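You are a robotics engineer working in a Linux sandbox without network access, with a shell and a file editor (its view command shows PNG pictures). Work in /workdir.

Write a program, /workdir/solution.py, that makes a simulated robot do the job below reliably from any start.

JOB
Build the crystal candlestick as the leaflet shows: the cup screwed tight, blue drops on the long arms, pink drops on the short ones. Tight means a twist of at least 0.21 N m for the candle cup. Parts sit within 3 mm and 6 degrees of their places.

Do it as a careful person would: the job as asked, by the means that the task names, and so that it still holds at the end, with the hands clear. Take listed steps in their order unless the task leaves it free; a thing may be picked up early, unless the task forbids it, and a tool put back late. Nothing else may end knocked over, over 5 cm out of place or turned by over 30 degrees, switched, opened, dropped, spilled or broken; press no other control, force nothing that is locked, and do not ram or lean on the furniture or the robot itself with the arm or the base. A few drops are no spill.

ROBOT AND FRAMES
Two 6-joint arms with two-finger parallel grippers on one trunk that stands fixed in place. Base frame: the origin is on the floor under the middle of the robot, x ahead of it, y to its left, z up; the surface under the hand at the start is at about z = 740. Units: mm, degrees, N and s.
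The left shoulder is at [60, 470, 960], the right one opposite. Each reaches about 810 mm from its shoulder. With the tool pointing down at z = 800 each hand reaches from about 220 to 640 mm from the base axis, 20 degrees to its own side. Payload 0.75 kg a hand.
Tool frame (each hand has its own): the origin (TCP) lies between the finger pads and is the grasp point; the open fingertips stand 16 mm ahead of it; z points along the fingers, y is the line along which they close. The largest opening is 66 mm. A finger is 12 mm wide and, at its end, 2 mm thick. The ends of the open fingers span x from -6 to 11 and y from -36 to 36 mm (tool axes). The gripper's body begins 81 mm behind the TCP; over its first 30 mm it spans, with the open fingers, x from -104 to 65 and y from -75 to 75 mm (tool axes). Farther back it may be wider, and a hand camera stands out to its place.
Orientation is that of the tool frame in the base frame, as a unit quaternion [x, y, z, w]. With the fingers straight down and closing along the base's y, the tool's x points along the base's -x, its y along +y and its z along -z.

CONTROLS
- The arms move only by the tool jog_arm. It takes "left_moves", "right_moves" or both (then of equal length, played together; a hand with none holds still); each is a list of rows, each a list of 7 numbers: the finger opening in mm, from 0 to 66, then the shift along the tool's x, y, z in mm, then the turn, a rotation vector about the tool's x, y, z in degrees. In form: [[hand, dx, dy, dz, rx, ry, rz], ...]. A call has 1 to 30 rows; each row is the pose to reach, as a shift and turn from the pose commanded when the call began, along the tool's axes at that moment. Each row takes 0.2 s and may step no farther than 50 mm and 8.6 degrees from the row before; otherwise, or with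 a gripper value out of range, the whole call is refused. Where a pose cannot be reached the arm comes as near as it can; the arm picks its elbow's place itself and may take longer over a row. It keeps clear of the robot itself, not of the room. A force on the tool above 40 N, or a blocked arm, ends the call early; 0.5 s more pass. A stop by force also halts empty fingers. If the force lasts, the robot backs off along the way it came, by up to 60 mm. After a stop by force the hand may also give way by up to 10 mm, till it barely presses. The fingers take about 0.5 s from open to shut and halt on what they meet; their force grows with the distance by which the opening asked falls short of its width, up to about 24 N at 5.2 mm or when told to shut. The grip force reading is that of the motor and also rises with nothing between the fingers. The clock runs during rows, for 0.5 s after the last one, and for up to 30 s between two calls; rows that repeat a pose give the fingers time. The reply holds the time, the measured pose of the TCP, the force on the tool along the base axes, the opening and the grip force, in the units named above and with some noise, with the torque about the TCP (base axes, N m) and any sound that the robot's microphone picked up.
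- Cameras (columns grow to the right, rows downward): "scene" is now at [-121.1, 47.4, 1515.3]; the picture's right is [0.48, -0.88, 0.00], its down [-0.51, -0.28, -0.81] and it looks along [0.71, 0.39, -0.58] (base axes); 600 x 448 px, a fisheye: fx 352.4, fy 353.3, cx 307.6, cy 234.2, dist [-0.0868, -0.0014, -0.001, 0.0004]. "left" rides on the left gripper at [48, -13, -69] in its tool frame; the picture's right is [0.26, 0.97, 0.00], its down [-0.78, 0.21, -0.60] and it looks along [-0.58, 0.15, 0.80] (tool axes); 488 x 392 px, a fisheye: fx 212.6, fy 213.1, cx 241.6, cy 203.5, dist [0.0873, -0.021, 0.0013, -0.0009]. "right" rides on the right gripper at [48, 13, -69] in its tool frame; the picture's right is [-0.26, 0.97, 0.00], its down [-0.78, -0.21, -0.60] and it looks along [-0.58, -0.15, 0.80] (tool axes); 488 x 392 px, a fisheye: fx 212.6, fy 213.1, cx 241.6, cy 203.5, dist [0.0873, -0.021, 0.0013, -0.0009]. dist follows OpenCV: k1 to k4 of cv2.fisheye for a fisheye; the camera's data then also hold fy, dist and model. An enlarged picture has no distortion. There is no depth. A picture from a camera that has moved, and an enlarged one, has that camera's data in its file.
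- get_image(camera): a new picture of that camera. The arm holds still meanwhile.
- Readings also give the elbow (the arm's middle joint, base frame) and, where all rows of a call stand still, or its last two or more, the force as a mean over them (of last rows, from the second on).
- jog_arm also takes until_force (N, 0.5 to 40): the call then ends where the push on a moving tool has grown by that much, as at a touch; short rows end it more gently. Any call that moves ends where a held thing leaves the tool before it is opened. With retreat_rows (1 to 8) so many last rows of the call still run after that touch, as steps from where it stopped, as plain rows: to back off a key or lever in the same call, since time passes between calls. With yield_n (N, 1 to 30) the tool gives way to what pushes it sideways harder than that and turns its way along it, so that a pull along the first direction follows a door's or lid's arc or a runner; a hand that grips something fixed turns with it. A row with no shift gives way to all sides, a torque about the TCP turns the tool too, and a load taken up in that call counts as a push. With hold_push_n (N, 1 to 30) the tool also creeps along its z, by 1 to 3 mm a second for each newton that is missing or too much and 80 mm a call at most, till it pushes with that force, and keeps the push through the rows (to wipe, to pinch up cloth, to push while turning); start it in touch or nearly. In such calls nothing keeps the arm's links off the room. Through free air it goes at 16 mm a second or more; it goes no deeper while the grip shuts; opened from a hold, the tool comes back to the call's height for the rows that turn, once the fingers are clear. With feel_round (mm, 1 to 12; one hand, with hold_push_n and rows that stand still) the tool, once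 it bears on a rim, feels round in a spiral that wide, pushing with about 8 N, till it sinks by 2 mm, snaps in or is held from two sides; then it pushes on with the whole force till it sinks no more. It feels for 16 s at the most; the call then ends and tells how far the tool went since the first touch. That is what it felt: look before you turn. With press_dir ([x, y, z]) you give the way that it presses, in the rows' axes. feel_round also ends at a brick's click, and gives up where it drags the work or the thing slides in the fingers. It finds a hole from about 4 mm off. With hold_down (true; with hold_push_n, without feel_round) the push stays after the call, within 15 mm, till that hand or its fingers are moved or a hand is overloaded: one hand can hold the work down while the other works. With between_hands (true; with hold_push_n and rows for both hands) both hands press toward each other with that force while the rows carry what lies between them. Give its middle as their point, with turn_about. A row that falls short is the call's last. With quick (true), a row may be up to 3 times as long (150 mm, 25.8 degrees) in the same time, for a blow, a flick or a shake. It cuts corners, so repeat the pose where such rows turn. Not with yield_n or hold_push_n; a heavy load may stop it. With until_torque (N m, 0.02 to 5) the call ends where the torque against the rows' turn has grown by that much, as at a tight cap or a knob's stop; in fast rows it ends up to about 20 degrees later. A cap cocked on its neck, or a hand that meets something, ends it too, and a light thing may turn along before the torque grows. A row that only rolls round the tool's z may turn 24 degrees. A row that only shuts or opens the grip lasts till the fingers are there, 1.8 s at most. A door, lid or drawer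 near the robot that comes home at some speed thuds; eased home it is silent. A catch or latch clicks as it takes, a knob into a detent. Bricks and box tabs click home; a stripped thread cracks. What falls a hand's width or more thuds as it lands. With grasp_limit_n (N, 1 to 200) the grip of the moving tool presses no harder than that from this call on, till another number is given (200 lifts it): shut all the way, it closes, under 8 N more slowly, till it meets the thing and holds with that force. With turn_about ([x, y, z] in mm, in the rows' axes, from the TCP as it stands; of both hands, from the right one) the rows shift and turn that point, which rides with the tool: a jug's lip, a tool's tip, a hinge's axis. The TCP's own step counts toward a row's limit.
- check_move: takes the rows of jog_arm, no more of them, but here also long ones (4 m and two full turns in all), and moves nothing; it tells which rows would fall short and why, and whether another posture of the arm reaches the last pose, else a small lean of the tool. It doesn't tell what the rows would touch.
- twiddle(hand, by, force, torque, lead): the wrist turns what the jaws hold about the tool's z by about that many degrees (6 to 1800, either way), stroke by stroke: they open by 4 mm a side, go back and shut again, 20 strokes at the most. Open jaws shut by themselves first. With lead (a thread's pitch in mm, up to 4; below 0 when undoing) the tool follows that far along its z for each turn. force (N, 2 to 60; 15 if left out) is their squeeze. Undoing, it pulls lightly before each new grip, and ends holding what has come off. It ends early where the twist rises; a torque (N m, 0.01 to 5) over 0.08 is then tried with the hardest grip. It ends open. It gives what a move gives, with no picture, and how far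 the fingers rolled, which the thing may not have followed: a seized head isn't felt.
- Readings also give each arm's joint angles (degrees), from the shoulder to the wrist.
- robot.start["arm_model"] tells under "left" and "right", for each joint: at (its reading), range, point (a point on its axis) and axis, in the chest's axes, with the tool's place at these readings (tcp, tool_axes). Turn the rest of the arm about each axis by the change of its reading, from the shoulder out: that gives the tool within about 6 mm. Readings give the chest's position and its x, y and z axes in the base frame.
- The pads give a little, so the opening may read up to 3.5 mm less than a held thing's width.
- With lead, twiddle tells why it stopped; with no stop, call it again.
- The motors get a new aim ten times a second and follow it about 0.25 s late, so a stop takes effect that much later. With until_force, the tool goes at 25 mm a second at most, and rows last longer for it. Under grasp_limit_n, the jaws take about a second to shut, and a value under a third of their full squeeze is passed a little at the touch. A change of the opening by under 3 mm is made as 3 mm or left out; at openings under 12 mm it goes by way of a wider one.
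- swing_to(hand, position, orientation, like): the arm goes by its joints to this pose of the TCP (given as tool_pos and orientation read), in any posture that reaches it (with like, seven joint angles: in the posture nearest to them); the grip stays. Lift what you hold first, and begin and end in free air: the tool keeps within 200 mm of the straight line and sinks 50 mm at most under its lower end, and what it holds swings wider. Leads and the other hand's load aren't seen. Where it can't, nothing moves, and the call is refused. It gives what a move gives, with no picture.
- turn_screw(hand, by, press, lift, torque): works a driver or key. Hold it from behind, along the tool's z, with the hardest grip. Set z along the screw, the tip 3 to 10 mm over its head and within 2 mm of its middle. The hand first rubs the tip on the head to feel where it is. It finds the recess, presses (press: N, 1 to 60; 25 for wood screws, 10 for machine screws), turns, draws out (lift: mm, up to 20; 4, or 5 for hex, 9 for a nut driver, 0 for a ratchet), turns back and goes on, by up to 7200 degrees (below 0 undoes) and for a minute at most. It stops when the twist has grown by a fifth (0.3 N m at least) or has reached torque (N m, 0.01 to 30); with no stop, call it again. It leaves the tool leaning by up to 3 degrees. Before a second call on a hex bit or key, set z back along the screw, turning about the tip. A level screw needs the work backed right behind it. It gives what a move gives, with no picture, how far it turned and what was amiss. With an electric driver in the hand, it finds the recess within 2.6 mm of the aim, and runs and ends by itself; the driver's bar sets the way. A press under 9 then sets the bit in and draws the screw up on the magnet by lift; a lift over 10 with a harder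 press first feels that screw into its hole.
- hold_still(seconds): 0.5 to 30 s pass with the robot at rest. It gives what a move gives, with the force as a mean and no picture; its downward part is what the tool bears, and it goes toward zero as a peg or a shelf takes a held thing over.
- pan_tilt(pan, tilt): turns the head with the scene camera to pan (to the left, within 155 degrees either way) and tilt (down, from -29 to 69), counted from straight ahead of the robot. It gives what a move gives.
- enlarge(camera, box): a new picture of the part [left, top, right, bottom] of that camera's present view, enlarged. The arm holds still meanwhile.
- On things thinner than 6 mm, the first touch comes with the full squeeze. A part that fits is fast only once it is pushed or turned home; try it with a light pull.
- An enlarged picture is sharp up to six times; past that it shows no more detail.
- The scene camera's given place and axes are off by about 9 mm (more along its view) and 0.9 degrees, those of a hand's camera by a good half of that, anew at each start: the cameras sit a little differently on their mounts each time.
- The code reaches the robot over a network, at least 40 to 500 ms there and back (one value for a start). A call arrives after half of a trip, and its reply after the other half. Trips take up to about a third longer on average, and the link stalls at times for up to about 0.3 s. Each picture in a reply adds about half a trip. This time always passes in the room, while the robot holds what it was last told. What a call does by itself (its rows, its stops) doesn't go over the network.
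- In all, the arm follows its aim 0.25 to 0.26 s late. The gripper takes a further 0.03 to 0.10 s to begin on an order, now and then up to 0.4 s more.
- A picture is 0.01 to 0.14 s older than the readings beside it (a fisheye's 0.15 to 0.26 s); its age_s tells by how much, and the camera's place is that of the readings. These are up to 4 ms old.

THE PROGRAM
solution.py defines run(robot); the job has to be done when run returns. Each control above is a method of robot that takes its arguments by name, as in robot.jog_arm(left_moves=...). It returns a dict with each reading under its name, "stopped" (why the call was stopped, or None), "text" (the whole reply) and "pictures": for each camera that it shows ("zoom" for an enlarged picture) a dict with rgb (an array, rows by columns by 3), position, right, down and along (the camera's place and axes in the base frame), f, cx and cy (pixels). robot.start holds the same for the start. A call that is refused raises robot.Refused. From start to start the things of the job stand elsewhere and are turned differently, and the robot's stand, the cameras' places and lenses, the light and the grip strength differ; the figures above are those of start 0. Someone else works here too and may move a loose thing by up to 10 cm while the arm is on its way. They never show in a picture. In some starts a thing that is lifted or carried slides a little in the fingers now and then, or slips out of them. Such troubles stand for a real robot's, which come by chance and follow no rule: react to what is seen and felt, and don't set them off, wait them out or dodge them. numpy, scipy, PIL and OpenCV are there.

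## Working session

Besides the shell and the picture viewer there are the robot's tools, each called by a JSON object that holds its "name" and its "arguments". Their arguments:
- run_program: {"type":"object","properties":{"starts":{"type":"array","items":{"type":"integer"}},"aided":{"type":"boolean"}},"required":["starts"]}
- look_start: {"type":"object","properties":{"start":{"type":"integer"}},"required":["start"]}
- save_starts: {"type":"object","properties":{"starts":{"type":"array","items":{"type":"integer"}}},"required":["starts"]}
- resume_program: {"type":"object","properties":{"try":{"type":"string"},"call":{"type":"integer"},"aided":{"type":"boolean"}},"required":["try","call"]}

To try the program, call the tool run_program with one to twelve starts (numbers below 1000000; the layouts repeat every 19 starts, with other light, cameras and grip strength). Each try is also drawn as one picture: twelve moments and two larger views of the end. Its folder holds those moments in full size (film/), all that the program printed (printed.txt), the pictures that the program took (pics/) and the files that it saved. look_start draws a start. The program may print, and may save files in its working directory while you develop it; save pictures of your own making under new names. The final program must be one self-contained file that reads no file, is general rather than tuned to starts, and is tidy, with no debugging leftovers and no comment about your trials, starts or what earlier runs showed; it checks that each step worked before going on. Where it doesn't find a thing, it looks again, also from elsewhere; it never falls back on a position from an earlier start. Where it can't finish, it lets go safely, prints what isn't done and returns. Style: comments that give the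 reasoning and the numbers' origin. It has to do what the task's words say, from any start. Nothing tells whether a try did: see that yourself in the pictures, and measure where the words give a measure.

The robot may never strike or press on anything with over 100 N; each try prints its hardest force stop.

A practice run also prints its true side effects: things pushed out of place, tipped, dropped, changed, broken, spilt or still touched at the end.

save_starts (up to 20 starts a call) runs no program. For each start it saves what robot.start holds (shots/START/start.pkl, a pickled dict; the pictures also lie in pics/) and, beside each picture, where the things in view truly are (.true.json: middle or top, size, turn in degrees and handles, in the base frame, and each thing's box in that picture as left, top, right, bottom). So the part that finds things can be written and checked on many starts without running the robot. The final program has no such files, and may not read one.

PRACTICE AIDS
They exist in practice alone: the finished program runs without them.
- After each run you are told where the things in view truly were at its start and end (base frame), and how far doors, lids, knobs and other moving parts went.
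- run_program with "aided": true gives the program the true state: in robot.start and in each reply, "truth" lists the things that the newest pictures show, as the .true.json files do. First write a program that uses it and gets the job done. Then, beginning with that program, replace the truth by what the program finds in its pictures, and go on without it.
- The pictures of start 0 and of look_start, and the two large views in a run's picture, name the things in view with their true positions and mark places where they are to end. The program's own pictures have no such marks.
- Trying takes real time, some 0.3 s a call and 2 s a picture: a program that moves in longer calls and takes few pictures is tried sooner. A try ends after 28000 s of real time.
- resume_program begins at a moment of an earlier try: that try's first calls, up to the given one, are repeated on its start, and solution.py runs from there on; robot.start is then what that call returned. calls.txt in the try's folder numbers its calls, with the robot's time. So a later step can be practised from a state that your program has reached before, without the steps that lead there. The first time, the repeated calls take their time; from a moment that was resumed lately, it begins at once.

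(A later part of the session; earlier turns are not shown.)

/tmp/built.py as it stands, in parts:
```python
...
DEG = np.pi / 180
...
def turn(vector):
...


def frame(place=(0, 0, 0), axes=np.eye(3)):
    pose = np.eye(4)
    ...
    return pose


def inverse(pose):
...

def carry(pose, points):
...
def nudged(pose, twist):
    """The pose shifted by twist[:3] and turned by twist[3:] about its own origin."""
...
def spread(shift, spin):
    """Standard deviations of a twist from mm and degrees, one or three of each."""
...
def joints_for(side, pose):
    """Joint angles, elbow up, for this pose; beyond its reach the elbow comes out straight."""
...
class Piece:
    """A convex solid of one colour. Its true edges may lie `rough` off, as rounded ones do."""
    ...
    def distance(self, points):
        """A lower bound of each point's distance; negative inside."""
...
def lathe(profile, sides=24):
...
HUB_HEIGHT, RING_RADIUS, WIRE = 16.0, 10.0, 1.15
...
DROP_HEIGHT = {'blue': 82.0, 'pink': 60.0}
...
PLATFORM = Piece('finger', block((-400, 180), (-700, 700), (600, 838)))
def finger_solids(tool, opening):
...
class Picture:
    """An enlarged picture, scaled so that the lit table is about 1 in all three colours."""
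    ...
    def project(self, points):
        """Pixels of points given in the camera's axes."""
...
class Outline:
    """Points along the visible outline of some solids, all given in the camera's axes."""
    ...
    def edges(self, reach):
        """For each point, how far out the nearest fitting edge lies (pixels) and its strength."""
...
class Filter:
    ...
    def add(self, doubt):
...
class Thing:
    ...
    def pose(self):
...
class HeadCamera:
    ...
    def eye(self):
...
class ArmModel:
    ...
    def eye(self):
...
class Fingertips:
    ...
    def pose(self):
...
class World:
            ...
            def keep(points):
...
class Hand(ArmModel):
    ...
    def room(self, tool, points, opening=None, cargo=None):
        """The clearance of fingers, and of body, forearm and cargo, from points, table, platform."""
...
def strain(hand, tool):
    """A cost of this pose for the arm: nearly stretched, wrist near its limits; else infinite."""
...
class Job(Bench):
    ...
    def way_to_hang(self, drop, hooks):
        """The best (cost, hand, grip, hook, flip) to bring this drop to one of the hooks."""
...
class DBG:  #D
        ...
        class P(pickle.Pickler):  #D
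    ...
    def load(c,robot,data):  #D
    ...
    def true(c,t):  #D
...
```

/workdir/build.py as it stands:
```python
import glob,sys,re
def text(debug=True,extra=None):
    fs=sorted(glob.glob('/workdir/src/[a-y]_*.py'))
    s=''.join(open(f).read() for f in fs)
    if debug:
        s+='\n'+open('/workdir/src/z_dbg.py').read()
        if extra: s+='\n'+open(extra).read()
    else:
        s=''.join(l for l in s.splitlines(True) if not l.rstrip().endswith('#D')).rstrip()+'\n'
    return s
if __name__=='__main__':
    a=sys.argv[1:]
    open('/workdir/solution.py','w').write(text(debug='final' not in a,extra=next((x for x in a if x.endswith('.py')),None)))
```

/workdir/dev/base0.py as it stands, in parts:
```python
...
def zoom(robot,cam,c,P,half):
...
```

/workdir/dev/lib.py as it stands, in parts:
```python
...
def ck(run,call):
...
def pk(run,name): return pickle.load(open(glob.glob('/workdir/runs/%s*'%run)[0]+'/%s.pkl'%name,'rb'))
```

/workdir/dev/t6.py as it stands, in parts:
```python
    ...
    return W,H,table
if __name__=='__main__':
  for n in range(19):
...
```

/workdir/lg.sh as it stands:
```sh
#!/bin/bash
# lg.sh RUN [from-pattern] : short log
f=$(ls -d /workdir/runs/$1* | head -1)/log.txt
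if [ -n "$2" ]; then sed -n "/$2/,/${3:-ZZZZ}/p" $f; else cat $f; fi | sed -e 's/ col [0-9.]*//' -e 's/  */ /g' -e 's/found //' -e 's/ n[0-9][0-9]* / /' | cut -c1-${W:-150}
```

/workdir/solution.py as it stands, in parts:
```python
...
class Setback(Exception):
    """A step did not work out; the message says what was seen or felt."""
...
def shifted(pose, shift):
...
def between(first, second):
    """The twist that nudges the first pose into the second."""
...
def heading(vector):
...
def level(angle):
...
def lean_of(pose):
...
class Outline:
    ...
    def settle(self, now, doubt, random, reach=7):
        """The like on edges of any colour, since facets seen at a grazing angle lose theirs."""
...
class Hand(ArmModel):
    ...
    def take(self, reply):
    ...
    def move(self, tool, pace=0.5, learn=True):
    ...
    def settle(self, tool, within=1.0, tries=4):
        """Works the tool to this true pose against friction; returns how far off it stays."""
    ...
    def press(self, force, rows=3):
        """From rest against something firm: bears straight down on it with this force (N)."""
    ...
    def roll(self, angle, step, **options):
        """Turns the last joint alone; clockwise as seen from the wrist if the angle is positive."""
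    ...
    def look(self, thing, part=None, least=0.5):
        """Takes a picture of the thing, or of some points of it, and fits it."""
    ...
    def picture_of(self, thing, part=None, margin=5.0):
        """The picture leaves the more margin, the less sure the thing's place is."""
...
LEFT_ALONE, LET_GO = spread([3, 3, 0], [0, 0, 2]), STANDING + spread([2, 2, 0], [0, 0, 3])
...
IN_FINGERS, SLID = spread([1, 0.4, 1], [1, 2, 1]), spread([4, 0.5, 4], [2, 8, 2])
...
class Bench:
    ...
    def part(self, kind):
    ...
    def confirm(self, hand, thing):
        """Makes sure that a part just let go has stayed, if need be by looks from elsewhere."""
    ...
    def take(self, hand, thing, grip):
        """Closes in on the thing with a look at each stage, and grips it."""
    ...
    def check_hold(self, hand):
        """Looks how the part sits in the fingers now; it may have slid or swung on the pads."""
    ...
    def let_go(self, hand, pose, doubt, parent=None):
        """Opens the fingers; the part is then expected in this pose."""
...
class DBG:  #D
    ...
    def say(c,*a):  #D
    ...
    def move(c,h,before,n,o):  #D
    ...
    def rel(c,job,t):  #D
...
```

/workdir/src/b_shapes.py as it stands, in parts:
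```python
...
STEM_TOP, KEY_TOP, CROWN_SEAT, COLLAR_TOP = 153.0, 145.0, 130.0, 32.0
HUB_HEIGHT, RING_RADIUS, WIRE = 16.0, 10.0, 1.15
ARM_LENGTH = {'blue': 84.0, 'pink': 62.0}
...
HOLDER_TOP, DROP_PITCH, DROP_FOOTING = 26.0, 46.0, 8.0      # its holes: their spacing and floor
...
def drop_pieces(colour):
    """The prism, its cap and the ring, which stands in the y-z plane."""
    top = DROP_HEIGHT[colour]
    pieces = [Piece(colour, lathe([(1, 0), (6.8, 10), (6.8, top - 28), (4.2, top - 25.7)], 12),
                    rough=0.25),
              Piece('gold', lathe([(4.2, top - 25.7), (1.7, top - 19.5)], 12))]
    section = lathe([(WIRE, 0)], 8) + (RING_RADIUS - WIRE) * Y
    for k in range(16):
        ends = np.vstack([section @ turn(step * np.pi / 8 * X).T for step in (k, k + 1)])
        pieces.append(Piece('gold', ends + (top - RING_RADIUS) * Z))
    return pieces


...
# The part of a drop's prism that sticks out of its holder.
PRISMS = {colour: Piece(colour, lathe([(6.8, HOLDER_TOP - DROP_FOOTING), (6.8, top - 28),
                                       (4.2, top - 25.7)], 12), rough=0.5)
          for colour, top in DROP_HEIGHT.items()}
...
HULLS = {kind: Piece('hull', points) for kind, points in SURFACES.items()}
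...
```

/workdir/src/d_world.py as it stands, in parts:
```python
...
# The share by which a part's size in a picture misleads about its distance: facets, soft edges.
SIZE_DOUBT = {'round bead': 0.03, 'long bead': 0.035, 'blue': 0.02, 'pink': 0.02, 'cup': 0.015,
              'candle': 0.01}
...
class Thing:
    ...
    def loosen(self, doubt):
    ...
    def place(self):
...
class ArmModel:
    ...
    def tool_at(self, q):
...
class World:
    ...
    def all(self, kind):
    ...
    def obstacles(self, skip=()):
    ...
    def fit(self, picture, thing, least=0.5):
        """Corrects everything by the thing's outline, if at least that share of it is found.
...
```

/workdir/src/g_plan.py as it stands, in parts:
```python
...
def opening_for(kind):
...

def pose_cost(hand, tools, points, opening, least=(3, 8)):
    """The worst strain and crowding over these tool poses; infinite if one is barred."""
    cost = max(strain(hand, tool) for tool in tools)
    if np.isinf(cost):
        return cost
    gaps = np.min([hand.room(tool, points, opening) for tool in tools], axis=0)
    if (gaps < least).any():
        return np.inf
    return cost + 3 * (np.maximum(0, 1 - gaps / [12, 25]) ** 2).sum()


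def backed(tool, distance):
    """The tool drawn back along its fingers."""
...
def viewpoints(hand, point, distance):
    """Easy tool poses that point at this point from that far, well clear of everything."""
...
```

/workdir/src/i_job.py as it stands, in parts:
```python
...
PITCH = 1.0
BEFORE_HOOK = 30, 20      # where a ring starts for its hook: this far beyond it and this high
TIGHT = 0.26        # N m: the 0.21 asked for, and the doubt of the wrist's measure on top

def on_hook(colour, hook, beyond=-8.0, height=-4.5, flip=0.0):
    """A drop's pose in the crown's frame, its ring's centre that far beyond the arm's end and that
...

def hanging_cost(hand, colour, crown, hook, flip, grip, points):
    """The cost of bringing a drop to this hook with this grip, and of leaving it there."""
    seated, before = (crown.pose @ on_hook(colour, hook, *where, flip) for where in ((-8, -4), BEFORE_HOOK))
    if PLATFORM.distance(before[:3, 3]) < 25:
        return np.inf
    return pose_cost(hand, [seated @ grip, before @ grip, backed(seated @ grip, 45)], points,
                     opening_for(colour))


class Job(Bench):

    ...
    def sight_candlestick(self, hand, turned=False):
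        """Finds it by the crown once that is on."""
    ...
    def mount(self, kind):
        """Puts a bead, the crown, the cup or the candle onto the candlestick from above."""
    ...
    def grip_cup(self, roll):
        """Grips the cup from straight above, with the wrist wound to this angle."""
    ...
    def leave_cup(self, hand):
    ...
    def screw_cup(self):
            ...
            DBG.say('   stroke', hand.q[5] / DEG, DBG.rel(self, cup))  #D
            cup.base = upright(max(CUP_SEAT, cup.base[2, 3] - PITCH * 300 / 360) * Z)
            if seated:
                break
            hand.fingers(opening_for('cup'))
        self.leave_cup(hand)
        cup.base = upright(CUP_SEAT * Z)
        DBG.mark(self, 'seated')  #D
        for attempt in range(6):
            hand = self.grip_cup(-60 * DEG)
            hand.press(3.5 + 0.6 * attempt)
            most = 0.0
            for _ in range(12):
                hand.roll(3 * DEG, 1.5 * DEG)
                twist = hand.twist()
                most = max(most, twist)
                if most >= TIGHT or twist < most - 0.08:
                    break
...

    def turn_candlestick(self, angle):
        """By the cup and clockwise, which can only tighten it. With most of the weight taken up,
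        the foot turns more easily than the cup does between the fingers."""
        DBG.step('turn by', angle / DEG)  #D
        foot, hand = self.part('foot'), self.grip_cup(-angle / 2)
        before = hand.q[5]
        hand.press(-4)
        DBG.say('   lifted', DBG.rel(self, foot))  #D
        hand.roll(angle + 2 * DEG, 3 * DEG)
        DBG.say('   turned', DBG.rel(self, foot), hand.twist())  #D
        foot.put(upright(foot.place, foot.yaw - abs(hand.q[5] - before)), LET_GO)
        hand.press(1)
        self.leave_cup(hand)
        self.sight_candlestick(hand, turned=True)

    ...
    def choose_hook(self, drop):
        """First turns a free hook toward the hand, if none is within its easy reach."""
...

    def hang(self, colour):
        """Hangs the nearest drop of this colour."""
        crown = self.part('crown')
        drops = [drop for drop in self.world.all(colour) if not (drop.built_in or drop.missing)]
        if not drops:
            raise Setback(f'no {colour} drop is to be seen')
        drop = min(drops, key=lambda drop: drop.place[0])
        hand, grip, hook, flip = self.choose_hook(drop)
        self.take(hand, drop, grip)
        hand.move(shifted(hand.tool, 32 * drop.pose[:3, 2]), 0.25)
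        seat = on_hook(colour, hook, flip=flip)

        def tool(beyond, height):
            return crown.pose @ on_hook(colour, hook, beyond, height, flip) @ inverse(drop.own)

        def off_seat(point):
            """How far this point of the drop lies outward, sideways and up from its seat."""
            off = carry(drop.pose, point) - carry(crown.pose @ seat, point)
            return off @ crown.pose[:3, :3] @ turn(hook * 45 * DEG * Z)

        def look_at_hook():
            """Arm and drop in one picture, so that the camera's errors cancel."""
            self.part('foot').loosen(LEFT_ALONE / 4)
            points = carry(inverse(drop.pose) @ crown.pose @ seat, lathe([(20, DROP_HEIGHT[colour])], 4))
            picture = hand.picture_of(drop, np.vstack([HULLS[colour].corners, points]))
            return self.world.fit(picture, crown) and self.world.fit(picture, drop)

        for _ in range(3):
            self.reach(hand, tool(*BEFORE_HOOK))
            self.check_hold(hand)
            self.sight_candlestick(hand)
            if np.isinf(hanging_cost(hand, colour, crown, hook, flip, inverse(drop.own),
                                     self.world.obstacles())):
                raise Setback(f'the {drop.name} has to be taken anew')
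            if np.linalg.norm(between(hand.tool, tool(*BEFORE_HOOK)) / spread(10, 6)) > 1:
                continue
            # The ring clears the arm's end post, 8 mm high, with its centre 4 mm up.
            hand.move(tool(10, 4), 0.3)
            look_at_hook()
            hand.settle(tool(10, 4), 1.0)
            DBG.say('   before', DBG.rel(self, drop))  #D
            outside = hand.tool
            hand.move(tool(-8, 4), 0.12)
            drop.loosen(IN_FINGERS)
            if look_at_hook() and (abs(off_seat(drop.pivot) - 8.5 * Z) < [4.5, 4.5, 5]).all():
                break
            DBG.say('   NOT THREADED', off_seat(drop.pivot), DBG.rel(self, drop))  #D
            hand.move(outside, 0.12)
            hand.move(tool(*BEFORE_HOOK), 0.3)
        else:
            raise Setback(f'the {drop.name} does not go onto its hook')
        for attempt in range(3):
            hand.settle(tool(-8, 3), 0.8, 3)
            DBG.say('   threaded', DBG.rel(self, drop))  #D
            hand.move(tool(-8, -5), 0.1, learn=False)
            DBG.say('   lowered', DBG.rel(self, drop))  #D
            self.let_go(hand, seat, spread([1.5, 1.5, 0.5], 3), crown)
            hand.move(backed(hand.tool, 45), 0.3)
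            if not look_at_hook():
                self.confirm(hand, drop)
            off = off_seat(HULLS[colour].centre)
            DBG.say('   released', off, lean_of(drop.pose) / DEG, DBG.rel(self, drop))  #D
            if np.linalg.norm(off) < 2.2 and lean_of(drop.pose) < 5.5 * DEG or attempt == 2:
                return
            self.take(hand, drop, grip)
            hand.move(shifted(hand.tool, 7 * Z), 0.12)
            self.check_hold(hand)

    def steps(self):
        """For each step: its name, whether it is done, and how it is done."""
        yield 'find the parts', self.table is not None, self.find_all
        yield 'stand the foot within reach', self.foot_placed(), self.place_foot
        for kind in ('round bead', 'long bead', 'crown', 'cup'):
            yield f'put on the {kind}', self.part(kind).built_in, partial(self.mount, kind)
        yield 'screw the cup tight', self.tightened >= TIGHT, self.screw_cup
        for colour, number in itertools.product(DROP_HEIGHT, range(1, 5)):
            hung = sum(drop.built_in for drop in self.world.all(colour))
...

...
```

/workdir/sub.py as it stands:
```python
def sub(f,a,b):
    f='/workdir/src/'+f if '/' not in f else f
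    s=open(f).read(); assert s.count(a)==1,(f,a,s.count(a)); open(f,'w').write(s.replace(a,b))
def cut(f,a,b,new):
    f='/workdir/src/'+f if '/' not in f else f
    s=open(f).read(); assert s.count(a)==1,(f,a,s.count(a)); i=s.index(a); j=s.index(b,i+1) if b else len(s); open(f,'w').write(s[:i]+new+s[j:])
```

View /tmp/m.png

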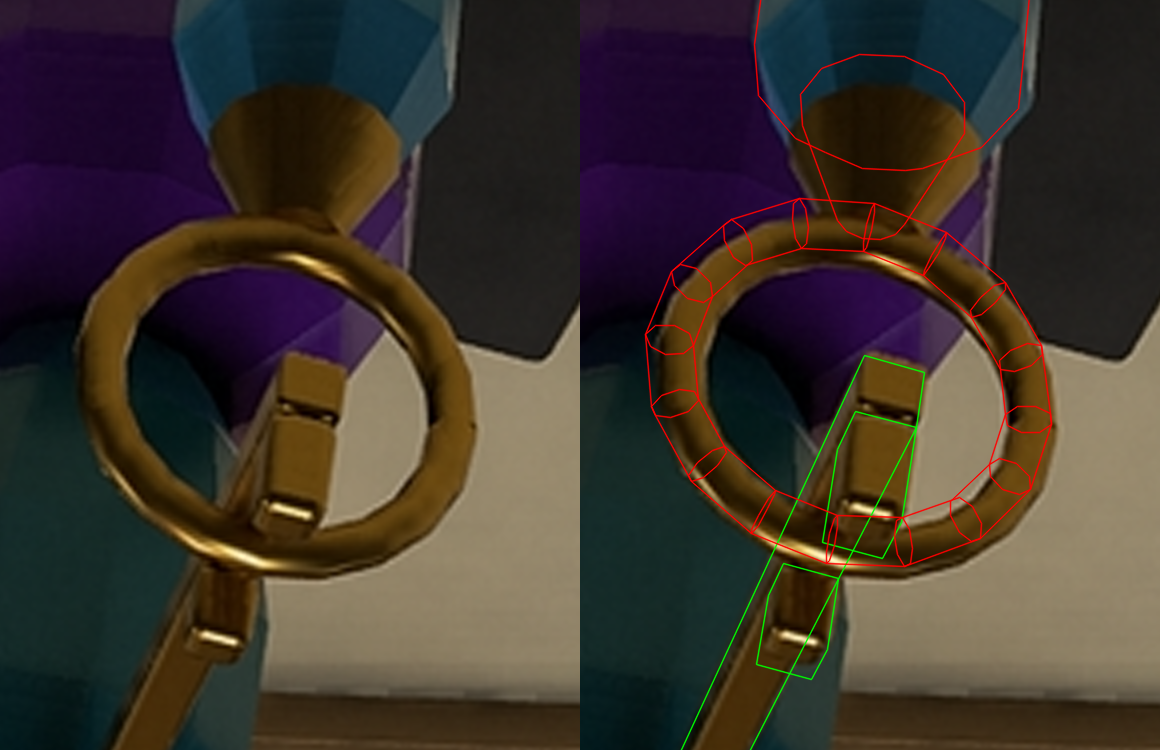

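```bash
cd /workdir && wc -l dev/*.py && sed -n 1,60p dev/geo.py | cut -c1-220 && python3 - <<'E'
import json
d=json.load(open('/workdir/shots/0/pics/000_scene.true.json')); d=d if isinstance(d,list) else d['things']
seen=set()
for t in d:
    if t['name'] not in seen: seen.add(t['name']); print(t)
E
```

```text
   46 dev/base0.py
   42 dev/geo.py
   26 dev/kin.py
   23 dev/lib.py
   18 dev/moved.py
   20 dev/plot.py
   60 dev/see0.py
   25 dev/t1.py
   31 dev/t2.py
   20 dev/t3.py
   13 dev/t4.py
   15 dev/t5.py
   25 dev/t6.py
   11 dev/t7.py
   16 dev/t8.py
   11 dev/x_cap.py
   18 dev/x_cup.py
   19 dev/x_servo.py
   10 dev/x_survey.py
  449 total
exec(open('/workdir/dev/base0.py').read()); exec(open('/workdir/dev/kin.py').read()); exec(open('/workdir/dev/see0.py').read())
np.set_printoptions(suppress=True,linewidth=150,precision=2)
D='/workdir/runs/005_start0/pics/'
def maps(pic):
    r,g,b=np.moveaxis(cv2.GaussianBlur(pic.rgb,(0,0),.7)+6,2,0); s=r+g+b
    return dict(gold=np.clip((np.minimum(g,.8*r)-b)/s*3,0,1)*(r>g),purple=np.clip((b-g)/s*3,-.3,.3),teal=np.clip((b-r)/s*2,-.3,.3),red=np.clip((r-g)/s*2,0,.8),dark=-np.log(s)/2,blue=np.clip((b-r)/s*2,-.3,.3))
def coarse(parts,x,pic,img):
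    m=np.zeros(img.shape[:2],np.float32)
    for V in place(parts,x): cv2.fillConvexPoly(m,cv2.convexHull(np.round(pic.project(V)).astype(np.int32)),1)
    m=m-cv2.GaussianBlur(m,(0,0),10)
    c=cv2.matchTemplate(cv2.copyMakeBorder(img,150,150,150,150,cv2.BORDER_REPLICATE),m,cv2.TM_CCORR); j,i=np.unravel_index(c.argmax(),c.shape)
    z=(x[:3]-pic.pos)@pic.R[2]; x=x.copy(); x[:3]+=z/pic.f*((i-150)*pic.R[0]+(j-150)*pic.R[1]); return x
ims=[]
def do(f,cls,mk,pose,sh,shs,**kw):
    pic=Pic(load(f if '/' in f else D+f+'_zoom.png')); img=maps(pic)[cls] if isinstance(cls,str) else cls(maps(pic))
    x=coarse(mk(np.array(sh,float)),np.array(pose,float),pic,img)
    x,uv,n,d,sd=shapefit(lambda x:place(mk(x[6:]),x),np.r_[x,sh],np.r_[[10,10,10,4,4,8],shs],pic,img,**kw)
    print(f,'dpose',x[:6]-pose,'\n   shape',x[6:],'\n   sd',sd[6:],'inl',(abs(d)<1.2).mean().round(2)); ims.append(overlay(pic,uv,n,d)); return x
def do2(f,mk,x,shs,pose_sig=(10,10,10,4,4,8),Ls=(6,5,4,3,3,2)):
    pic=Pic(load(f if '/' in f else D+f+'_zoom.png')); img=np.sqrt(pic.rgb+4)/8
    x,uv,n,d,sd=shapefit(lambda x:place(mk(x[6:]),x),x,np.r_[pose_sig,shs],pic,img,Ls=Ls)
    print('   ->',x[:6],x[6:],'inl',(abs(d)<1.2).mean().round(2)); ims[-1]=overlay(pic,uv,n,d); return x
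def save(cols=3):
    while len(ims)%cols: ims.append(ims[0]*0)
    cv2.imwrite('/tmp/a.png',np.vstack([np.hstack(ims[i:i+cols]) for i in range(0,len(ims),cols)]))
def multifit(views,x0,sig,Ls,thr=.03):
    # views: (build, pic, img, keep)
    x=np.array(x0,float); sig=np.array(sig,float); I=np.eye(len(x))
    for L in Ls:
        JJ,DD,GG,O=[],[],[],[]
        for build,pic,img,keep in views:
            parts=build(x); S=outline(parts,pic)
            if keep: S=S[keep(points(parts,S))]
            uv=pic.project(points(parts,S)); n=S[:,4:]; d,g=edges(img,uv,n,L,1)
            JJ.append(np.stack([((pic.project(points(build(x+I[i]*1e-3),S))-uv)*n).sum(1)*1e3 for i in range(len(x))],1)); DD.append(d); GG.append(g); O.append((pic,uv,n,d))
        J,d,g=np.vstack(JJ),np.concatenate(DD),np.concatenate(GG); dx=0*x
        for it in range(6):
            r=d-J@dx; w=(g>thr)/(1+(r/(L/4))**2)**2/(L/3)**2
            H=J.T@(J*w[:,None])+np.diag(sig**-2); dx=np.linalg.solve(H,J.T@(w*d)-(x-x0)/sig**2)
        x+=dx
    print('inl',(abs(d)<1.2).mean().round(2),'mad',np.median(abs(d)).round(2))
    return x,O
{'name': 'candlestick foot', 'centre': [538.0, -27.0, 817.0], 'size': [100.0, 100.0, 153.0], 'yaw': 3.0, 'tilt': 0, 'foot_top_z': [740.0, 893.0], 'box': [425, 303, 468, 361]}
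{'name': 'round stem bead', 'centre': [622.0, 87.0, 761.0], 'size': [48.0, 48.0, 42.0], 'yaw': 54.0, 'tilt': 0, 'foot_top_z': [740.0, 782.0], 'box': [411, 298, 427, 312]}
{'name': 'long stem bead', 'centre': [372.0, -216.0, 768.0], 'size': [34.0, 34.0, 56.0], 'yaw': 149.0, 'tilt': 0, 'foot_top_z': [740.0, 796.0], 'box': [486, 390, 504, 409]}
{'name': 'hook crown', 'centre': [496.0, 295.0, 748.0], 'size': [168.0, 168.0, 16.0], 'yaw': 131.0, 'tilt': 0, 'foot_top_z': [740.0, 756.0], 'box': [311, 290, 366, 336]}
{'name': 'candle', 'centre': [405.0, 39.0, 775.0], 'size': [21.0, 21.0, 71.0], 'yaw': 180.0, 'tilt': 0, 'foot_top_z': [740.0, 811.0], 'box': [407, 352, 420, 372]}
{'name': 'long prism drop', 'centre': [497.0, -128.0, 789.0], 'size': [14.0, 20.0, 82.0], 'yaw': -1.0, 'tilt': 0, 'foot_top_z': [748.0, 830.0], 'box': [473, 341, 487, 358]}
{'name': 'short prism drop', 'centre': [458.0, -205.0, 778.0], 'size': [14.0, 20.0, 60.0], 'yaw': -9.0, 'tilt': 0, 'foot_top_z': [748.0, 808.0], 'box': [494, 364, 505, 377]}
{'name': 'candle cup', 'centre': [462.0, 65.0, 755.0], 'size': [31.0, 31.0, 31.0], 'yaw': -160.0, 'tilt': 0, 'foot_top_z': [740.0, 771.0], 'box': [403, 338, 416, 353]}
{'name': 'drop holder', 'centre': [527.0, -215.0, 753.0], 'size': [44.0, 190.0, 26.0], 'yaw': -99.0, 'tilt': 0, 'foot_top_z': [740.0, 766.0], 'box': [482, 333, 518, 392]}
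```

```bash
cd /workdir && cat > dev/dropfit.py <<'E'
import sys; sys.path.insert(0,'/workdir/dev')
from lib import *
def load(run,kinds):
    out=[]; P=sorted(glob.glob('/workdir/runs/%s/pics/*zoom.png'%run),key=lambda p:int(p.split('/')[-1].split('_')[0]))
    for f in pk(run,'fits'):
        if f['kind'] in kinds and f['cam']!='scene' and f['pose'][2,3]>780:
            J=json.load(open(P[f['pic']-1][:-4]+'.json')); J['rgb']=cv2.imread(P[f['pic']-1])[...,::-1]
            out.append((f,Picture(None,J,f['white'])))
    return out
def shape(colour,s,N):
    top=DROP_HEIGHT[colour]
    tipr,tiph,r,sh,r2,h2,cr,ch,cr2,ch2,wire,ph=s
    R=turn(ph*DEG*Z).T
    pieces=[Piece(colour,lathe([(tipr,0),(r,tiph),(r,top-sh),(r2,top-h2)],N)@R),Piece('gold',lathe([(cr,top-ch),(cr2,top-ch2)],16))]
    section=lathe([(wire,0)],8)+(RING_RADIUS-wire)*Y
    for k in range(16): pieces.append(Piece('gold',np.vstack([section@turn(step*np.pi/8*X).T for step in (k,k+1)])+(top-RING_RADIUS)*Z))
    return pieces
def sd(pic,pieces,V,px,idx):
    d=np.zeros(len(px))
    for k in set(idx):
        h=ConvexHull(pic.project(carry(V,pieces[k].corners))).equations
        d[idx==k]=(px[idx==k]@h[:,:2].T+h[:,2]).max(1)
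    return d
if __name__=='__main__':
    N=int(sys.argv[1]); data=[]
    for r in (1,2,7,9): data+=load('023_start%d'%r,('blue','pink'))[1::3]
    print(len(data))
    s=np.array([1,10,7,28,4.3,25.7,4.6,25.7,1.9,19.5,1.15,float(sys.argv[2])]); Vs=[inverse(f['eye'])@f['pose'] for f,_ in data]
    for it,reach in enumerate((4,4,3,3,2.5,2.5)):
        H=np.diag(1/np.r_[np.ones(11),10]**2); g=np.zeros(12); keep=[]; res=[]
        S={c:[shape(c,s+e,N) for e in np.vstack([0*s,np.eye(12)*.02])] for c in DROP_HEIGHT}
        for i,(f,pic) in enumerate(data):
            V=Vs[i]; pcs=S[f['kind']][0]; view=inverse(f['eye']); c=carry(V,[0,0,50])
            o=Outline(pic,[(p,V) for p in pcs],[(p,view@q) for p,q in finger_solids(f['tool'],f['w'])],c)
            loc=carry(inverse(V),o.points); idx=np.argmin([abs(p.distance(loc)) for p in pcs],0)
            off,con=o.edges(reach); d0=sd(pic,pcs,V,o.pixels,idx)
            B=np.stack([-(sd(pic,P,V,o.pixels,idx)-d0)/.02 for P in S[f['kind']][1:]],1); A=o.across
            w=np.clip(con/.1,0,1)**2/(1+(off/1.5)**2)**2
            AA=A.T*w@A+np.diag(1/spread(5,4)**2); AB=A.T*w@B; a=A.T@(w*off)
            H+=B.T*w@B-AB.T@np.linalg.solve(AA,AB); g+=B.T@(w*off)-AB.T@np.linalg.solve(AA,a); keep.append((AA,AB,a,c)); res.append(off[con>.04])
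        ds=np.linalg.solve(H,g)*(it>0); s=s+ds
        for i,(AA,AB,a,c) in enumerate(keep): Vs[i]=nudged(frame(c),np.linalg.solve(AA,a-AB@ds))@frame(-c)@Vs[i]
        res=np.concatenate(res); print(s,'mad %.3f inl %.3f'%(np.median(abs(res)),(abs(res)<1).mean()))
E
time python3 dev/dropfit.py 8 0 | tail -2; python3 dev/dropfit.py 8 22.5 | tail -1;  python3 dev/dropfit.py 10 0 | tail -1; python3 dev/dropfit.py 12 0 | tail -1;  python3 dev/dropfit.py 6 0 | tail -1
```

```text
[ 2.96  7.73  7.27 29.02  5.41 25.75  4.76 24.44  2.17 19.92  1.21 -0.16] mad 0.519 inl 0.730
[ 3.15  7.56  7.28 29.14  5.34 25.53  4.8  24.36  1.92 19.45  1.21 -0.18] mad 0.446 inl 0.777
[ 2.47  8.25  7.12 28.44  5.06 25.59  4.76 24.41  2.32 20.12  1.21 26.33] mad 0.667 inl 0.631
[ 2.58  8.03  7.14 28.96  5.21 25.32  4.78 24.38  1.98 19.57  1.21  4.46] mad 0.633 inl 0.659
[ 2.57  8.09  7.13 29.1   5.28 25.33  4.78 24.4   2.11 19.83  1.21 -2.39] mad 0.617 inl 0.676
[ 2.57  8.06  7.19 28.34  4.58 25.28  4.74 24.42  2.29 20.09  1.21  1.85] mad 0.689 inl 0.618
real	0m8.466s
user	0m8.174s
sys	0m0.435s
```

```bash
cd /workdir && sed -i 's/enumerate((4,4,3,3,2.5,2.5))/enumerate((4,4,4,4,3,3,3,3,3,3,2.5,2.5,2.5,2.5,2,2,2,2))/; s/\[1::3\]/[1::2]/' dev/dropfit.py && python3 dev/dropfit.py 8 0 | tail -7
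```

```text
[ 3.3   7.53  7.28 29.22  5.22 24.98  4.84 24.23  3.02 20.83  1.22 -0.08] mad 0.342 inl 0.830
[ 3.3   7.54  7.28 29.22  5.11 24.74  4.84 24.23  3.3  21.22  1.22 -0.07] mad 0.338 inl 0.831
[ 3.29  7.54  7.28 29.22  4.97 24.43  4.84 24.24  3.43 21.4   1.22 -0.07] mad 0.337 inl 0.832
[ 3.29  7.54  7.28 29.22  4.75 23.95  4.84 24.24  3.4  21.31  1.22 -0.07] mad 0.303 inl 0.854
[ 3.29  7.54  7.28 29.23  4.55 23.49  4.84 24.24  3.43 21.35  1.22 -0.07] mad 0.301 inl 0.855
[ 3.29  7.54  7.28 29.23  4.46 23.25  4.84 24.24  3.48 21.42  1.22 -0.08] mad 0.299 inl 0.859
[ 3.29  7.55  7.28 29.23  4.34 22.97  4.84 24.24  3.46 21.39  1.22 -0.08] mad 0.295 inl 0.858
```

```bash
cd /workdir && python3 - <<'E'
from sub import *
f='dev/dropfit.py'
sub(f,"tipr,tiph,r,sh,r2,h2,cr,ch,cr2,ch2,wire,ph=s\n    R=turn(ph*DEG*Z).T","tipr,tiph,r,sh,r2,tz,cr,ch,cr2,RR,wire,ph=s; h2=24.2; ch2=19.3\n    R=np.eye(3)")
sub(f,"[(tipr,0),","[(tipr,tz),")
sub(f,"+(RING_RADIUS-wire)*Y","+(RR-wire)*Y")
sub(f,"for step in (k,k+1)]","for step in (k+ph,k+1+ph)]")
sub(f,"s=np.array([1,10,7,28,4.3,25.7,4.6,25.7,1.9,19.5,1.15,float(sys.argv[2])])","s=np.array([3,7.6,7.1,29,4.8,0,4.8,24.2,2.3,9.9,1.2,float(sys.argv[2])])")
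open(f,'a').write('''    ims=[]
    for i in range(3,len(data),len(data)//4)[:4]:
        f,pic=data[i]; big=cv2.resize(np.ascontiguousarray((np.clip(pic.rgb[...,::-1],0,1)**.6*255).astype(np.uint8)),None,fx=2.5,fy=2.5,interpolation=cv2.INTER_CUBIC); A=[]
        for p in shape(f['kind'],s,N):
            px=(pic.project(carry(Vs[i],p.corners))+.5)*2.5-.5; A.append(px)
            cv2.polylines(big,[cv2.convexHull((px*8).round().astype(np.int32))],True,(0,0,255),1,cv2.LINE_AA,3)
        c=np.vstack(A); x=int(np.clip((c[:,0].min()+c[:,0].max())/2-180,0,850)); y=int(np.clip(c[:,1].min()-15,0,250)); ims.append(big[y:y+950,x:x+360])
    cv2.imwrite('/tmp/m.png',np.hstack(ims))
''')
E
python3 dev/dropfit.py 8 0 | tail -4
```

```text
[ 3.09  7.24  7.33 29.37  4.99 -0.73  4.87 24.33  2.25 10.07  1.23  0.09] mad 0.301 inl 0.854
[ 3.09  7.24  7.33 29.37  5.   -0.74  4.87 24.33  2.26 10.07  1.23  0.1 ] mad 0.297 inl 0.858
[ 3.1   7.15  7.35 29.41  4.99 -0.83  4.88 24.36  2.25 10.09  1.24  0.11] mad 0.294 inl 0.858
[ 3.09  7.14  7.35 29.42  4.99 -0.86  4.88 24.36  2.25 10.09  1.24  0.12] mad 0.292 inl 0.858
```

View /tmp/m.png

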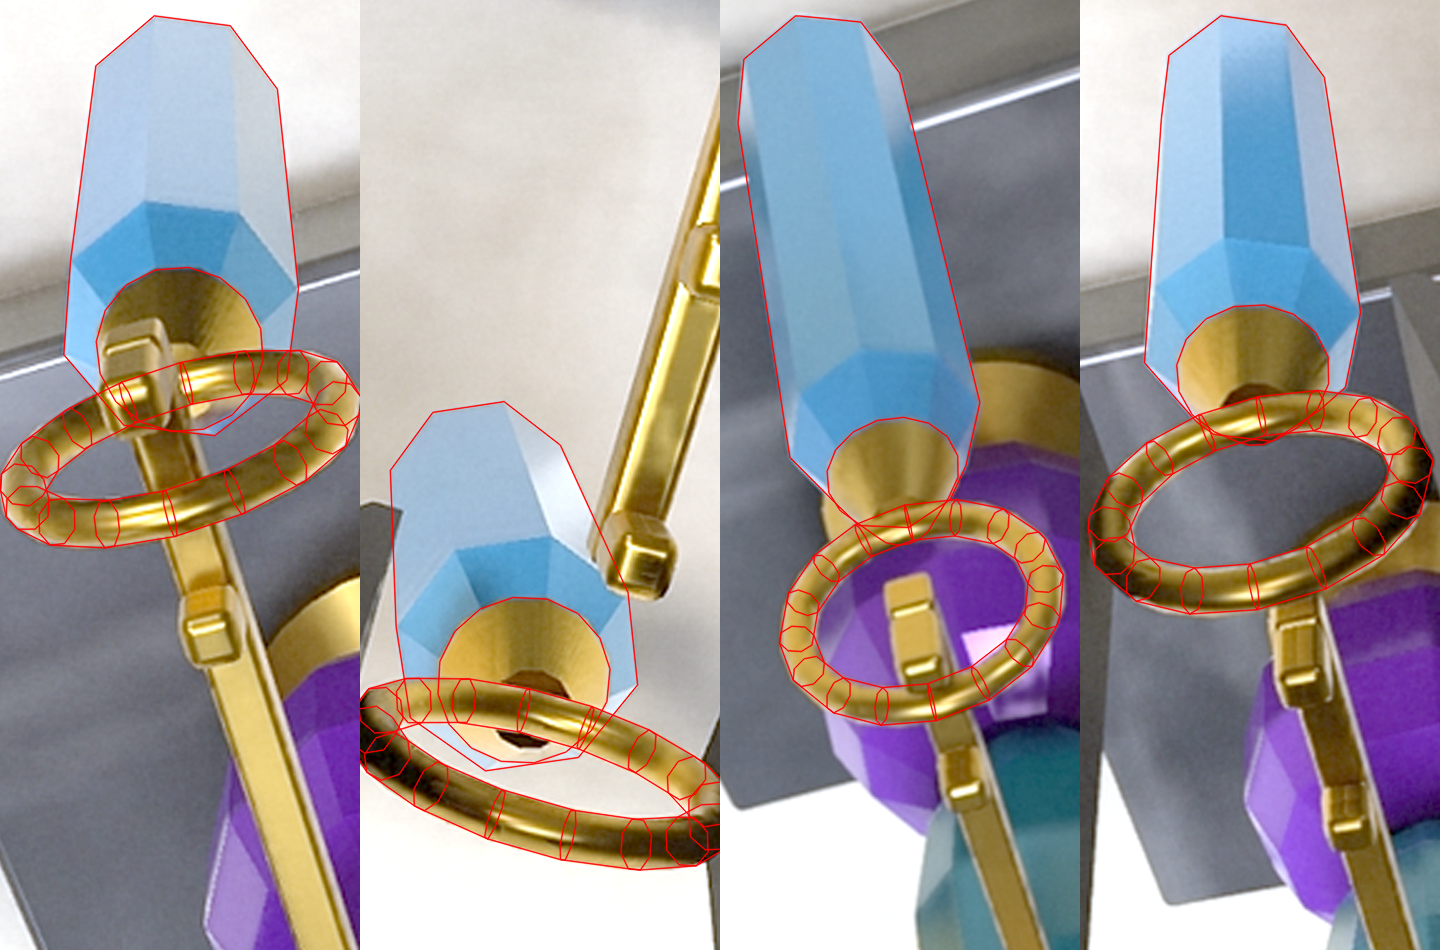

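```bash
cd /workdir && W=150 ./lg.sh 023_start1 "MARK screw" "MARK hang blue drop 1" | grep -E "stroke|tightened|twist|MARK|settled" | awk '/twist/{printf "%s/%s ", $3,$5; w=$(NF-1)" "$NF; next} {print (w?"w "w:""), $0; w=""}' | cut -c1-330
```

```text
 == call 224 t 384 MARK screw the cup tight None
  settled 1 [-0.3 -0.3 1.3 -0.2 -0.1 0.3]
  stroke -150.2 TRUE [0. 0.] z 149.5 yaw -177 tilt 0/0 foot [349.0, 36.0] 176
  settled 4 [-0.1 -0.4 -0.3 0. 0.1 0.8]
  stroke -150.6 TRUE [0. 0.] z 148.5 yaw -118 tilt 0/0 foot [349.0, 36.0] 176
  settled 0 [-0.4 0.3 -0.7 -0. 0.2 0.2]
  stroke -149.7 TRUE [0. 0.] z 147.5 yaw -43 tilt 0/0 foot [349.0, 36.0] 175
  settled 0 [ 0.3 -0.4 -0.4 -0.1 -0.1 0.2]
  stroke -149.7 TRUE [0. 0.] z 146.5 yaw 17 tilt 0/0 foot [349.0, 36.0] 175
  settled 1 [-0.3 -0.2 -0. -0.1 0. 0.3]
  stroke -149.1 TRUE [0. 0.] z 146.5 yaw 97 tilt 0/0 foot [347.0, 36.0] 174
  settled 4 [ 0.5 -0.7 -0.8 0. -0.1 0.2]
  stroke 148.1 TRUE [0. 0.] z 145.5 yaw 94 tilt 0/0 foot [347.0, 36.0] 174
 == call 297 t 543 MARK seated None
  settled 2 [-0.5 0.2 0.2 0. -0. 0.5]
0.283/0.24 0.186/0.14 w 30.5 20.0  tightened 0.2191991054941942 TRUE [0. 0.] z 145.5 yaw 94 tilt 0/0 foot [347.0, 36.0] 174
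  settled 4 [ 0.7 -0.4 1.1 -0.2 -0.3 0.3]
0.214/0.19 0.224/0.22 0.274/0.27 0.142/0.11 w 29.5 20.4  tightened 0.22322161634526516 TRUE [0. 0.] z 145.5 yaw 91 tilt 0/0 foot [347.0, 36.0] 174
  settled 4 [ 0.8 -0.2 -1.1 -0.1 -0.2 0.5]
0.216/0.24 0.276/0.28 0.229/0.22 0.101/0.09 w 29.5 19.9  tightened 0.22715070594645503 TRUE [0. 0.] z 145.5 yaw 91 tilt 0/0 foot [348.0, 36.0] 173
  settled 3 [ 0.4 -0. -0.6 0. -0.1 0.2]
0.255/0.25 0.253/0.22 0.278/0.24 0.118/0.03 w 30.0 19.9  tightened 0.21496631074345152 TRUE [0. 0.] z 145.5 yaw 90 tilt 0/0 foot [348.0, 36.0] 173
  settled 1 [ 0.3 0. 1.2 -0.1 -0.1 0.4]
0.297/0.23 0.273/0.21 0.243/0.25 0.252/0.27 0.132/0.15 w 29.0 19.0  tightened 0.22500002669794417 TRUE [0. 0.] z 145.5 yaw 88 tilt 0/0 foot [348.0, 36.0] 173
  settled 4 [ 0.4 0.5 0. -0.1 -0.1 0.1]
0.267/0.26 0.257/0.22 0.291/0.25 0.299/0.28 0.053/0.01 w 29.5 19.6  tightened 0.24201663920518846 TRUE [0. 0.] z 145.5 yaw 87 tilt 0/0 foot [348.0, 36.0] 173
 == call 414 t 705 MARK screw the cup tight None
  settled 1 [ 0.5 -0. 0.6 0. -0.1 -0.2]
  stroke 150.3 TRUE [0. 0.] z 145.5 yaw 86 tilt 0/0 foot [348.0, 36.0] 173
 == call 427 t 728 MARK seated None
  settled 0 [-0.2 -0.3 1.3 0. -0. -0. ]
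0.355/0.31 w 28.8 19.8  tightened 0.2897582019328196 TRUE [0. 0.] z 145.5 yaw 85 tilt 0/0 foot [347.0, 36.0] 173
 == call 441 t 751 MARK hang blue drop 1 None
```

```bash
cd /workdir && python3 - <<'E'
from sub import *
f='src/b_shapes.py'
sub(f,"""    pieces = [Piece(colour, lathe([(1, 0), (6.8, 10), (6.8, top - 28), (4.2, top - 25.7)], 12),
                    rough=0.25),
              Piece('gold', lathe([(4.2, top - 25.7), (1.7, top - 19.5)], 12))]
""","""    pieces = [Piece(colour, lathe([(3, 0), (7.25, 8), (7.25, top - 29.2), (4.9, top - 24.2)], 8),
                    rough=0.12),
              Piece('gold', lathe([(4.8, top - 24.2), (2.2, top - 19.2)], 16))]
""")
sub(f,"HUB_HEIGHT, RING_RADIUS, WIRE = 16.0, 10.0, 1.15","HUB_HEIGHT, RING_RADIUS, WIRE = 16.0, 10.0, 1.22")
sub(f,"""lathe([(6.8, HOLDER_TOP - DROP_FOOTING), (6.8, top - 28),
                                       (4.2, top - 25.7)], 12), rough=0.5)""","""lathe([(7.25, HOLDER_TOP - DROP_FOOTING), (7.25, top - 29.2),
                                       (4.9, top - 24.2)], 8), rough=0.5)""")
f='src/d_world.py'
sub(f,"""SIZE_DOUBT = {'round bead': 0.03, 'long bead': 0.035, 'blue': 0.02, 'pink': 0.02, 'cup': 0.015,""","""SIZE_DOUBT = {'round bead': 0.03, 'long bead': 0.035, 'blue': 0.01, 'pink': 0.01, 'cup': 0.015,""")
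f='src/i_job.py'
sub(f,"TIGHT = 0.26        # N m: the 0.21 asked for, and the doubt of the wrist's measure on top",
"""# N m: a little over the 0.21 asked for, and so much over it that one reading leaves no doubt.
TIGHT, AMPLY_TIGHT = 0.22, 0.27""")
sub(f,"def hanging_cost(hand, colour, crown, hook, flip, grip, points):","def hanging_cost(hand, colour, crown, hook, flip, grip, points, least=CLEARANCE):")
sub(f,"""                     opening_for(colour))


class Job""","""                     opening_for(colour), least)


class Job""")
cut(f,"        for attempt in range(6):\n            hand = self.grip_cup(-60 * DEG)","    def turn_candlestick","""        for attempt in range(8):
            hand = self.grip_cup((20 * attempt - 90) * DEG)
            hand.press(3.5 + 0.4 * attempt)
            most = 0.0
            for _ in range(16):
                hand.roll(2 * DEG, DEG)
                twist = hand.twist()
                most = max(most, twist)
                if most >= AMPLY_TIGHT or twist < most - 0.08:
                    break
            DBG.say('   tightened', most, DBG.rel(self, cup))  #D
            self.leave_cup(hand)
            self.tightened = max(self.tightened, most)
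            if most >= AMPLY_TIGHT:
                return
        if self.tightened < TIGHT:
            raise Setback('the cup does not get tight')

""")
cut(f,"    def hang(self, colour):","    def steps(self):",'''    def hang(self, colour):
        """Hangs the nearest drop of this colour."""
        drops = [drop for drop in self.world.all(colour) if not (drop.built_in or drop.missing)]
        if not drops:
            raise Setback(f'no {colour} drop is to be seen')
        drop = min(drops, key=lambda drop: drop.place[0])
        hand, grip, hook, flip = self.choose_hook(drop)
        self.take(hand, drop, grip)
        hand.move(shifted(hand.tool, 32 * Z), 0.25)
        self.thread(hand, hook, flip)
        seat = on_hook(colour, hook, flip=flip)
        for attempt in range(4):
            DBG.say('   threaded', DBG.rel(self, drop))  #D
            hand.move(shifted(hand.tool_at(hand.wanted), -8 * Z), 0.1, learn=False)
            DBG.say('   lowered', DBG.rel(self, drop))  #D
            self.let_go(hand, seat, ON_HOOK, self.part('crown'))
            hand.move(backed(hand.tool, 45), 0.3)
            outward = self.measure_hanging(hand, drop, seat)
            # The ring slides along the notch by 4 mm either way; all else gravity sets right.
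            if np.linalg.norm(outward) < 1.6 and lean_of(drop.pose) < 5 * DEG or attempt == 3:
                return
            self.take(hand, drop, grip)
            lifted = shifted(hand.tool, 7 * Z)
            hand.move(lifted, 0.12)
            hand.settle(shifted(lifted, -outward), 0.6)

    def off_seat(self, drop, seat, point):
        """How far this point of the drop lies outward, sideways and up from where it belongs."""
        crown = self.part('crown')
        off = carry(inverse(crown.pose) @ drop.pose, point) - carry(seat, point)
        return off @ turn(heading(seat[:3, 3]) * Z)

    def look_at_hook(self, hand, drop, seat):
        """The whole crown, then arm and drop in one picture, so that the camera's errors cancel."""
        crown = self.part('crown')
        self.part('foot').loosen(LEFT_ALONE / 4)
        hand.look(crown)
        around = carry(inverse(drop.pose) @ crown.pose @ seat, lathe([(20, DROP_HEIGHT[drop.kind])], 4))
        picture = hand.picture_of(drop, np.vstack([HULLS[drop.kind].corners, around]))
        return self.world.fit(picture, crown) and self.world.fit(picture, drop)

    def thread(self, hand, hook, flip):
        """Brings the ring over the arm's end post, and ends with it 8 mm over its seat."""
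        crown, drop = self.part('crown'), hand.held
        seat = on_hook(drop.kind, hook, flip=flip)

        def tool(beyond, height):
            return crown.pose @ on_hook(drop.kind, hook, beyond, height, flip) @ inverse(drop.own)

        for _ in range(3):
            self.reach(hand, tool(*BEFORE_HOOK))
            self.check_hold(hand)
            self.sight_candlestick(hand)
            if np.isinf(hanging_cost(hand, drop.kind, crown, hook, flip, inverse(drop.own),
                                     self.world.obstacles(), least=(0, 2))):
                raise Setback(f'the {drop.name} has to be taken anew')
            if np.linalg.norm(between(hand.tool, tool(*BEFORE_HOOK)) / spread(10, 6)) > 1:
                continue
            # The ring clears the arm's end post, 8 mm high, with its centre 4 mm up.
            hand.move(tool(10, 4), 0.3)
            self.look_at_hook(hand, drop, seat)
            hand.settle(tool(10, 4), 1.0)
            DBG.say('   before', DBG.rel(self, drop))  #D
            outside = hand.tool
            hand.move(tool(-8, 4), 0.12)
            drop.loosen(IN_FINGERS)
            if (self.look_at_hook(hand, drop, seat)
                    and (abs(self.off_seat(drop, seat, drop.pivot) - 8.5 * Z) < [4.5, 4.5, 5]).all()):
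                hand.settle(tool(-8, 3), 0.8, 3)
                return
            DBG.say('   NOT THREADED', self.off_seat(drop, seat, drop.pivot), DBG.rel(self, drop))  #D
            hand.move(outside, 0.12)
            hand.move(tool(*BEFORE_HOOK), 0.3)
        raise Setback(f'the {drop.name} does not go onto its hook')

    def measure_hanging(self, hand, drop, seat):
        """How far along its arm the drop hangs off the notch's middle, as a vector.

        The hand that hung it looks along the arm, so it takes a second look from across.
        """
        ring = carry(drop.pose, drop.pivot)
        outward = level(heading(ring - self.part('foot').place))

        def along_arm(tool):
            ray = carry(tool, hand.mount[:3, 3]) - ring
            return abs(ray @ outward) / np.linalg.norm(ray)

        seen = self.look_at_hook(hand, drop, seat)
        DBG.say('   first look', self.off_seat(drop, seat, HULLS[drop.kind].centre), lean_of(drop.pose) / DEG)  #D
        for tool in sorted(viewpoints(hand, ring, 85), key=along_arm)[:1]:
            self.reach(hand, tool)
            DBG.say('   along', along_arm(tool), 'tilt', lean_of(frame(axes=-tool[:3, :3])) / DEG)  #D
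            seen = self.look_at_hook(hand, drop, seat) or seen
        if not seen:
            self.confirm(hand, drop)
        off = self.off_seat(drop, seat, DROP_HEIGHT[drop.kind] / 2 * Z)
        DBG.say('   released', off, self.off_seat(drop, seat, drop.pivot), lean_of(drop.pose) / DEG, DBG.rel(self, drop))  #D
        return off[0] * outward

''')
sub(f,"BEFORE_HOOK = 30, 20 ","ON_HOOK = spread([1.5, 1.5, 0.5], 3)      # doubt about a drop just hung\nBEFORE_HOOK = 30, 20 ")
f='src/g_plan.py'
sub(f,"def pose_cost(hand, tools, points, opening, least=(3, 8)):","def pose_cost(hand, tools, points, opening, least=CLEARANCE):")
sub(f,"TILTS = ","CLEARANCE = 3, 8    # the least that a plan leaves round the fingers, and round the rest of the arm\nTILTS = ")
E
python3 build.py && python3 -c "import ast;ast.parse(open('solution.py').read())" && W=200 ./lg.sh 023_start9 "call 4[45]" "call 47" | grep -vE "fit#" | head -30
```

```text
== call 456 t 842 MARK hang pink drop 1 None
== call 456 t 842 MARK drop cost 1.3 hook 3 None
== call 456 t 842 take pink right tilt 0.0
 settled 0 [ 1.1 0. 1.6 0.3 -0.6 0. ]
 width 18.9
== call 467 t 864 SETBACK hang pink drop 1 the pink drop has to be taken anew
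== call 474 t 879 set down pink
```

```bash
cd /workdir && python3 - <<'E'
import sys; sys.path.insert(0,'dev')
from lib import *
job=ck('023_start9',456); DBG.quiet=2
drops=[d for d in job.world.all('pink') if not d.built_in]; drop=min(drops,key=lambda d:d.place[0])
c,hand,grip,hook,flip=job.way_to_hang(drop,[3]); crown=job.part('crown'); P=job.world.obstacles([drop])
for where in ((-8,-4),BEFORE_HOOK):
    p=crown.pose@on_hook('pink',hook,*where,flip)
    print(c,p[:3,3],hand.room(p@grip,P,34),strain(hand,p@grip),joints_for(hand.name,p@grip)/DEG,PLATFORM.distance(p[:3,3]))
E
W=200 ./lg.sh 023_start9 "call 456 t 842 take" "call 474" | head
```

```text
1.2665928630101713 [292.55  56.77 815.6 ] (np.float64(15.521312260341716), np.float64(39.822534956734785)) 0.189216811502093 [66.11 52.91 40.57  0.15 86.27 -2.62] 112.54582923162332
1.2665928630101713 [278.77  21.24 839.43] (np.float64(30.643159999999977), np.float64(60.0)) 0.01645595140384069 [65.92 40.69 58.83  0.15 80.23 -2.83] 98.77232558841018
== call 456 t 842 take pink right tilt 0.0
 fit#167 right pink 0.85 mah 0.4 [ 1.2 -0.9 -0.2 0.5 0.2 0.1] err [-3.2 -5.6 0.1] yaw -1 tilt 0/0
 fit#168 right pink 0.78 mah 0.2 [-0.1 -0.1 0.6 -0. 0.1 -0. ] err [-3.1 -5.7 0.1] yaw -1 tilt 0/0
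 fit#169 right pink 0.84 mah 0.2 [ 0. -0.1 0.6 -0.1 0. -0.1] err [-3.1 -5.7 0. ] yaw -1 tilt 0/0
 settled 0 [ 1.1 0. 1.6 0.3 -0.6 0. ]
 width 18.9
 fit#170 right pink 0.77 mah 1.8 [ 0. 0.6 -1.2 -1.2 -0.9 0.4] err [ 0.3 -3.8 0.8] yaw -1 tilt 2/2
 fit#171 right crown 0.91 mah 0.5 [-1.4 0.7 0.2 0. -0.4 0.3] err [ 1.7 -4.3 -0.1] yaw -1 tilt 0/0
== call 467 t 864 SETBACK hang pink drop 1 the pink drop has to be taken anew
 fit#172 scene foot 1.00 mah 1.0 [ 1.8 1.6 -1.3 0.1 -0.3 -0.3] err [-1.3 -5.9 -0.5] yaw -1 tilt 0/0
```

```bash
cd /workdir && python3 - <<'E'
import sys; sys.path.insert(0,'dev')
from lib import *
job=ck('023_start9',456); DBG.quiet=2
F={f['n']:f for f in pk('023_start9','fits')}
drops=[d for d in job.world.all('pink') if not d.built_in]; drop=min(drops,key=lambda d:d.place[0])
c,hand,grip,hook,flip=job.way_to_hang(drop,[3]); P=job.world.obstacles([drop])
g=inverse(F[170]['pose'])@F[170]['tool']; print(between(grip,g)/spread(1,1))
for where in ((-8,-4),BEFORE_HOOK):
    p=F[171]['pose']@on_hook('pink',hook,*where,flip)
    print(c,p[:3,3],hand.room(p@g,P,34),strain(hand,p@g),joints_for(hand.name,p@g)/DEG,PLATFORM.distance(p[:3,3]))
E
```

```text
[-0.82 -0.31 -1.91  0.75  1.53  0.74]
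1.2665928630101713 [293.67  56.85 815.63] (np.float64(14.420836459103166), np.float64(36.09273790396901)) 0.38498158710710556 [65.75 55.07 36.77  0.81 89.49 -3.26] 113.66707642078626
1.2665928630101713 [279.6   21.44 839.47] (np.float64(30.800816674967127), np.float64(59.067439526753674)) 0.020587320490170088 [65.57 42.1  56.62  0.81 82.61 -3.54] 99.59816642203577
```

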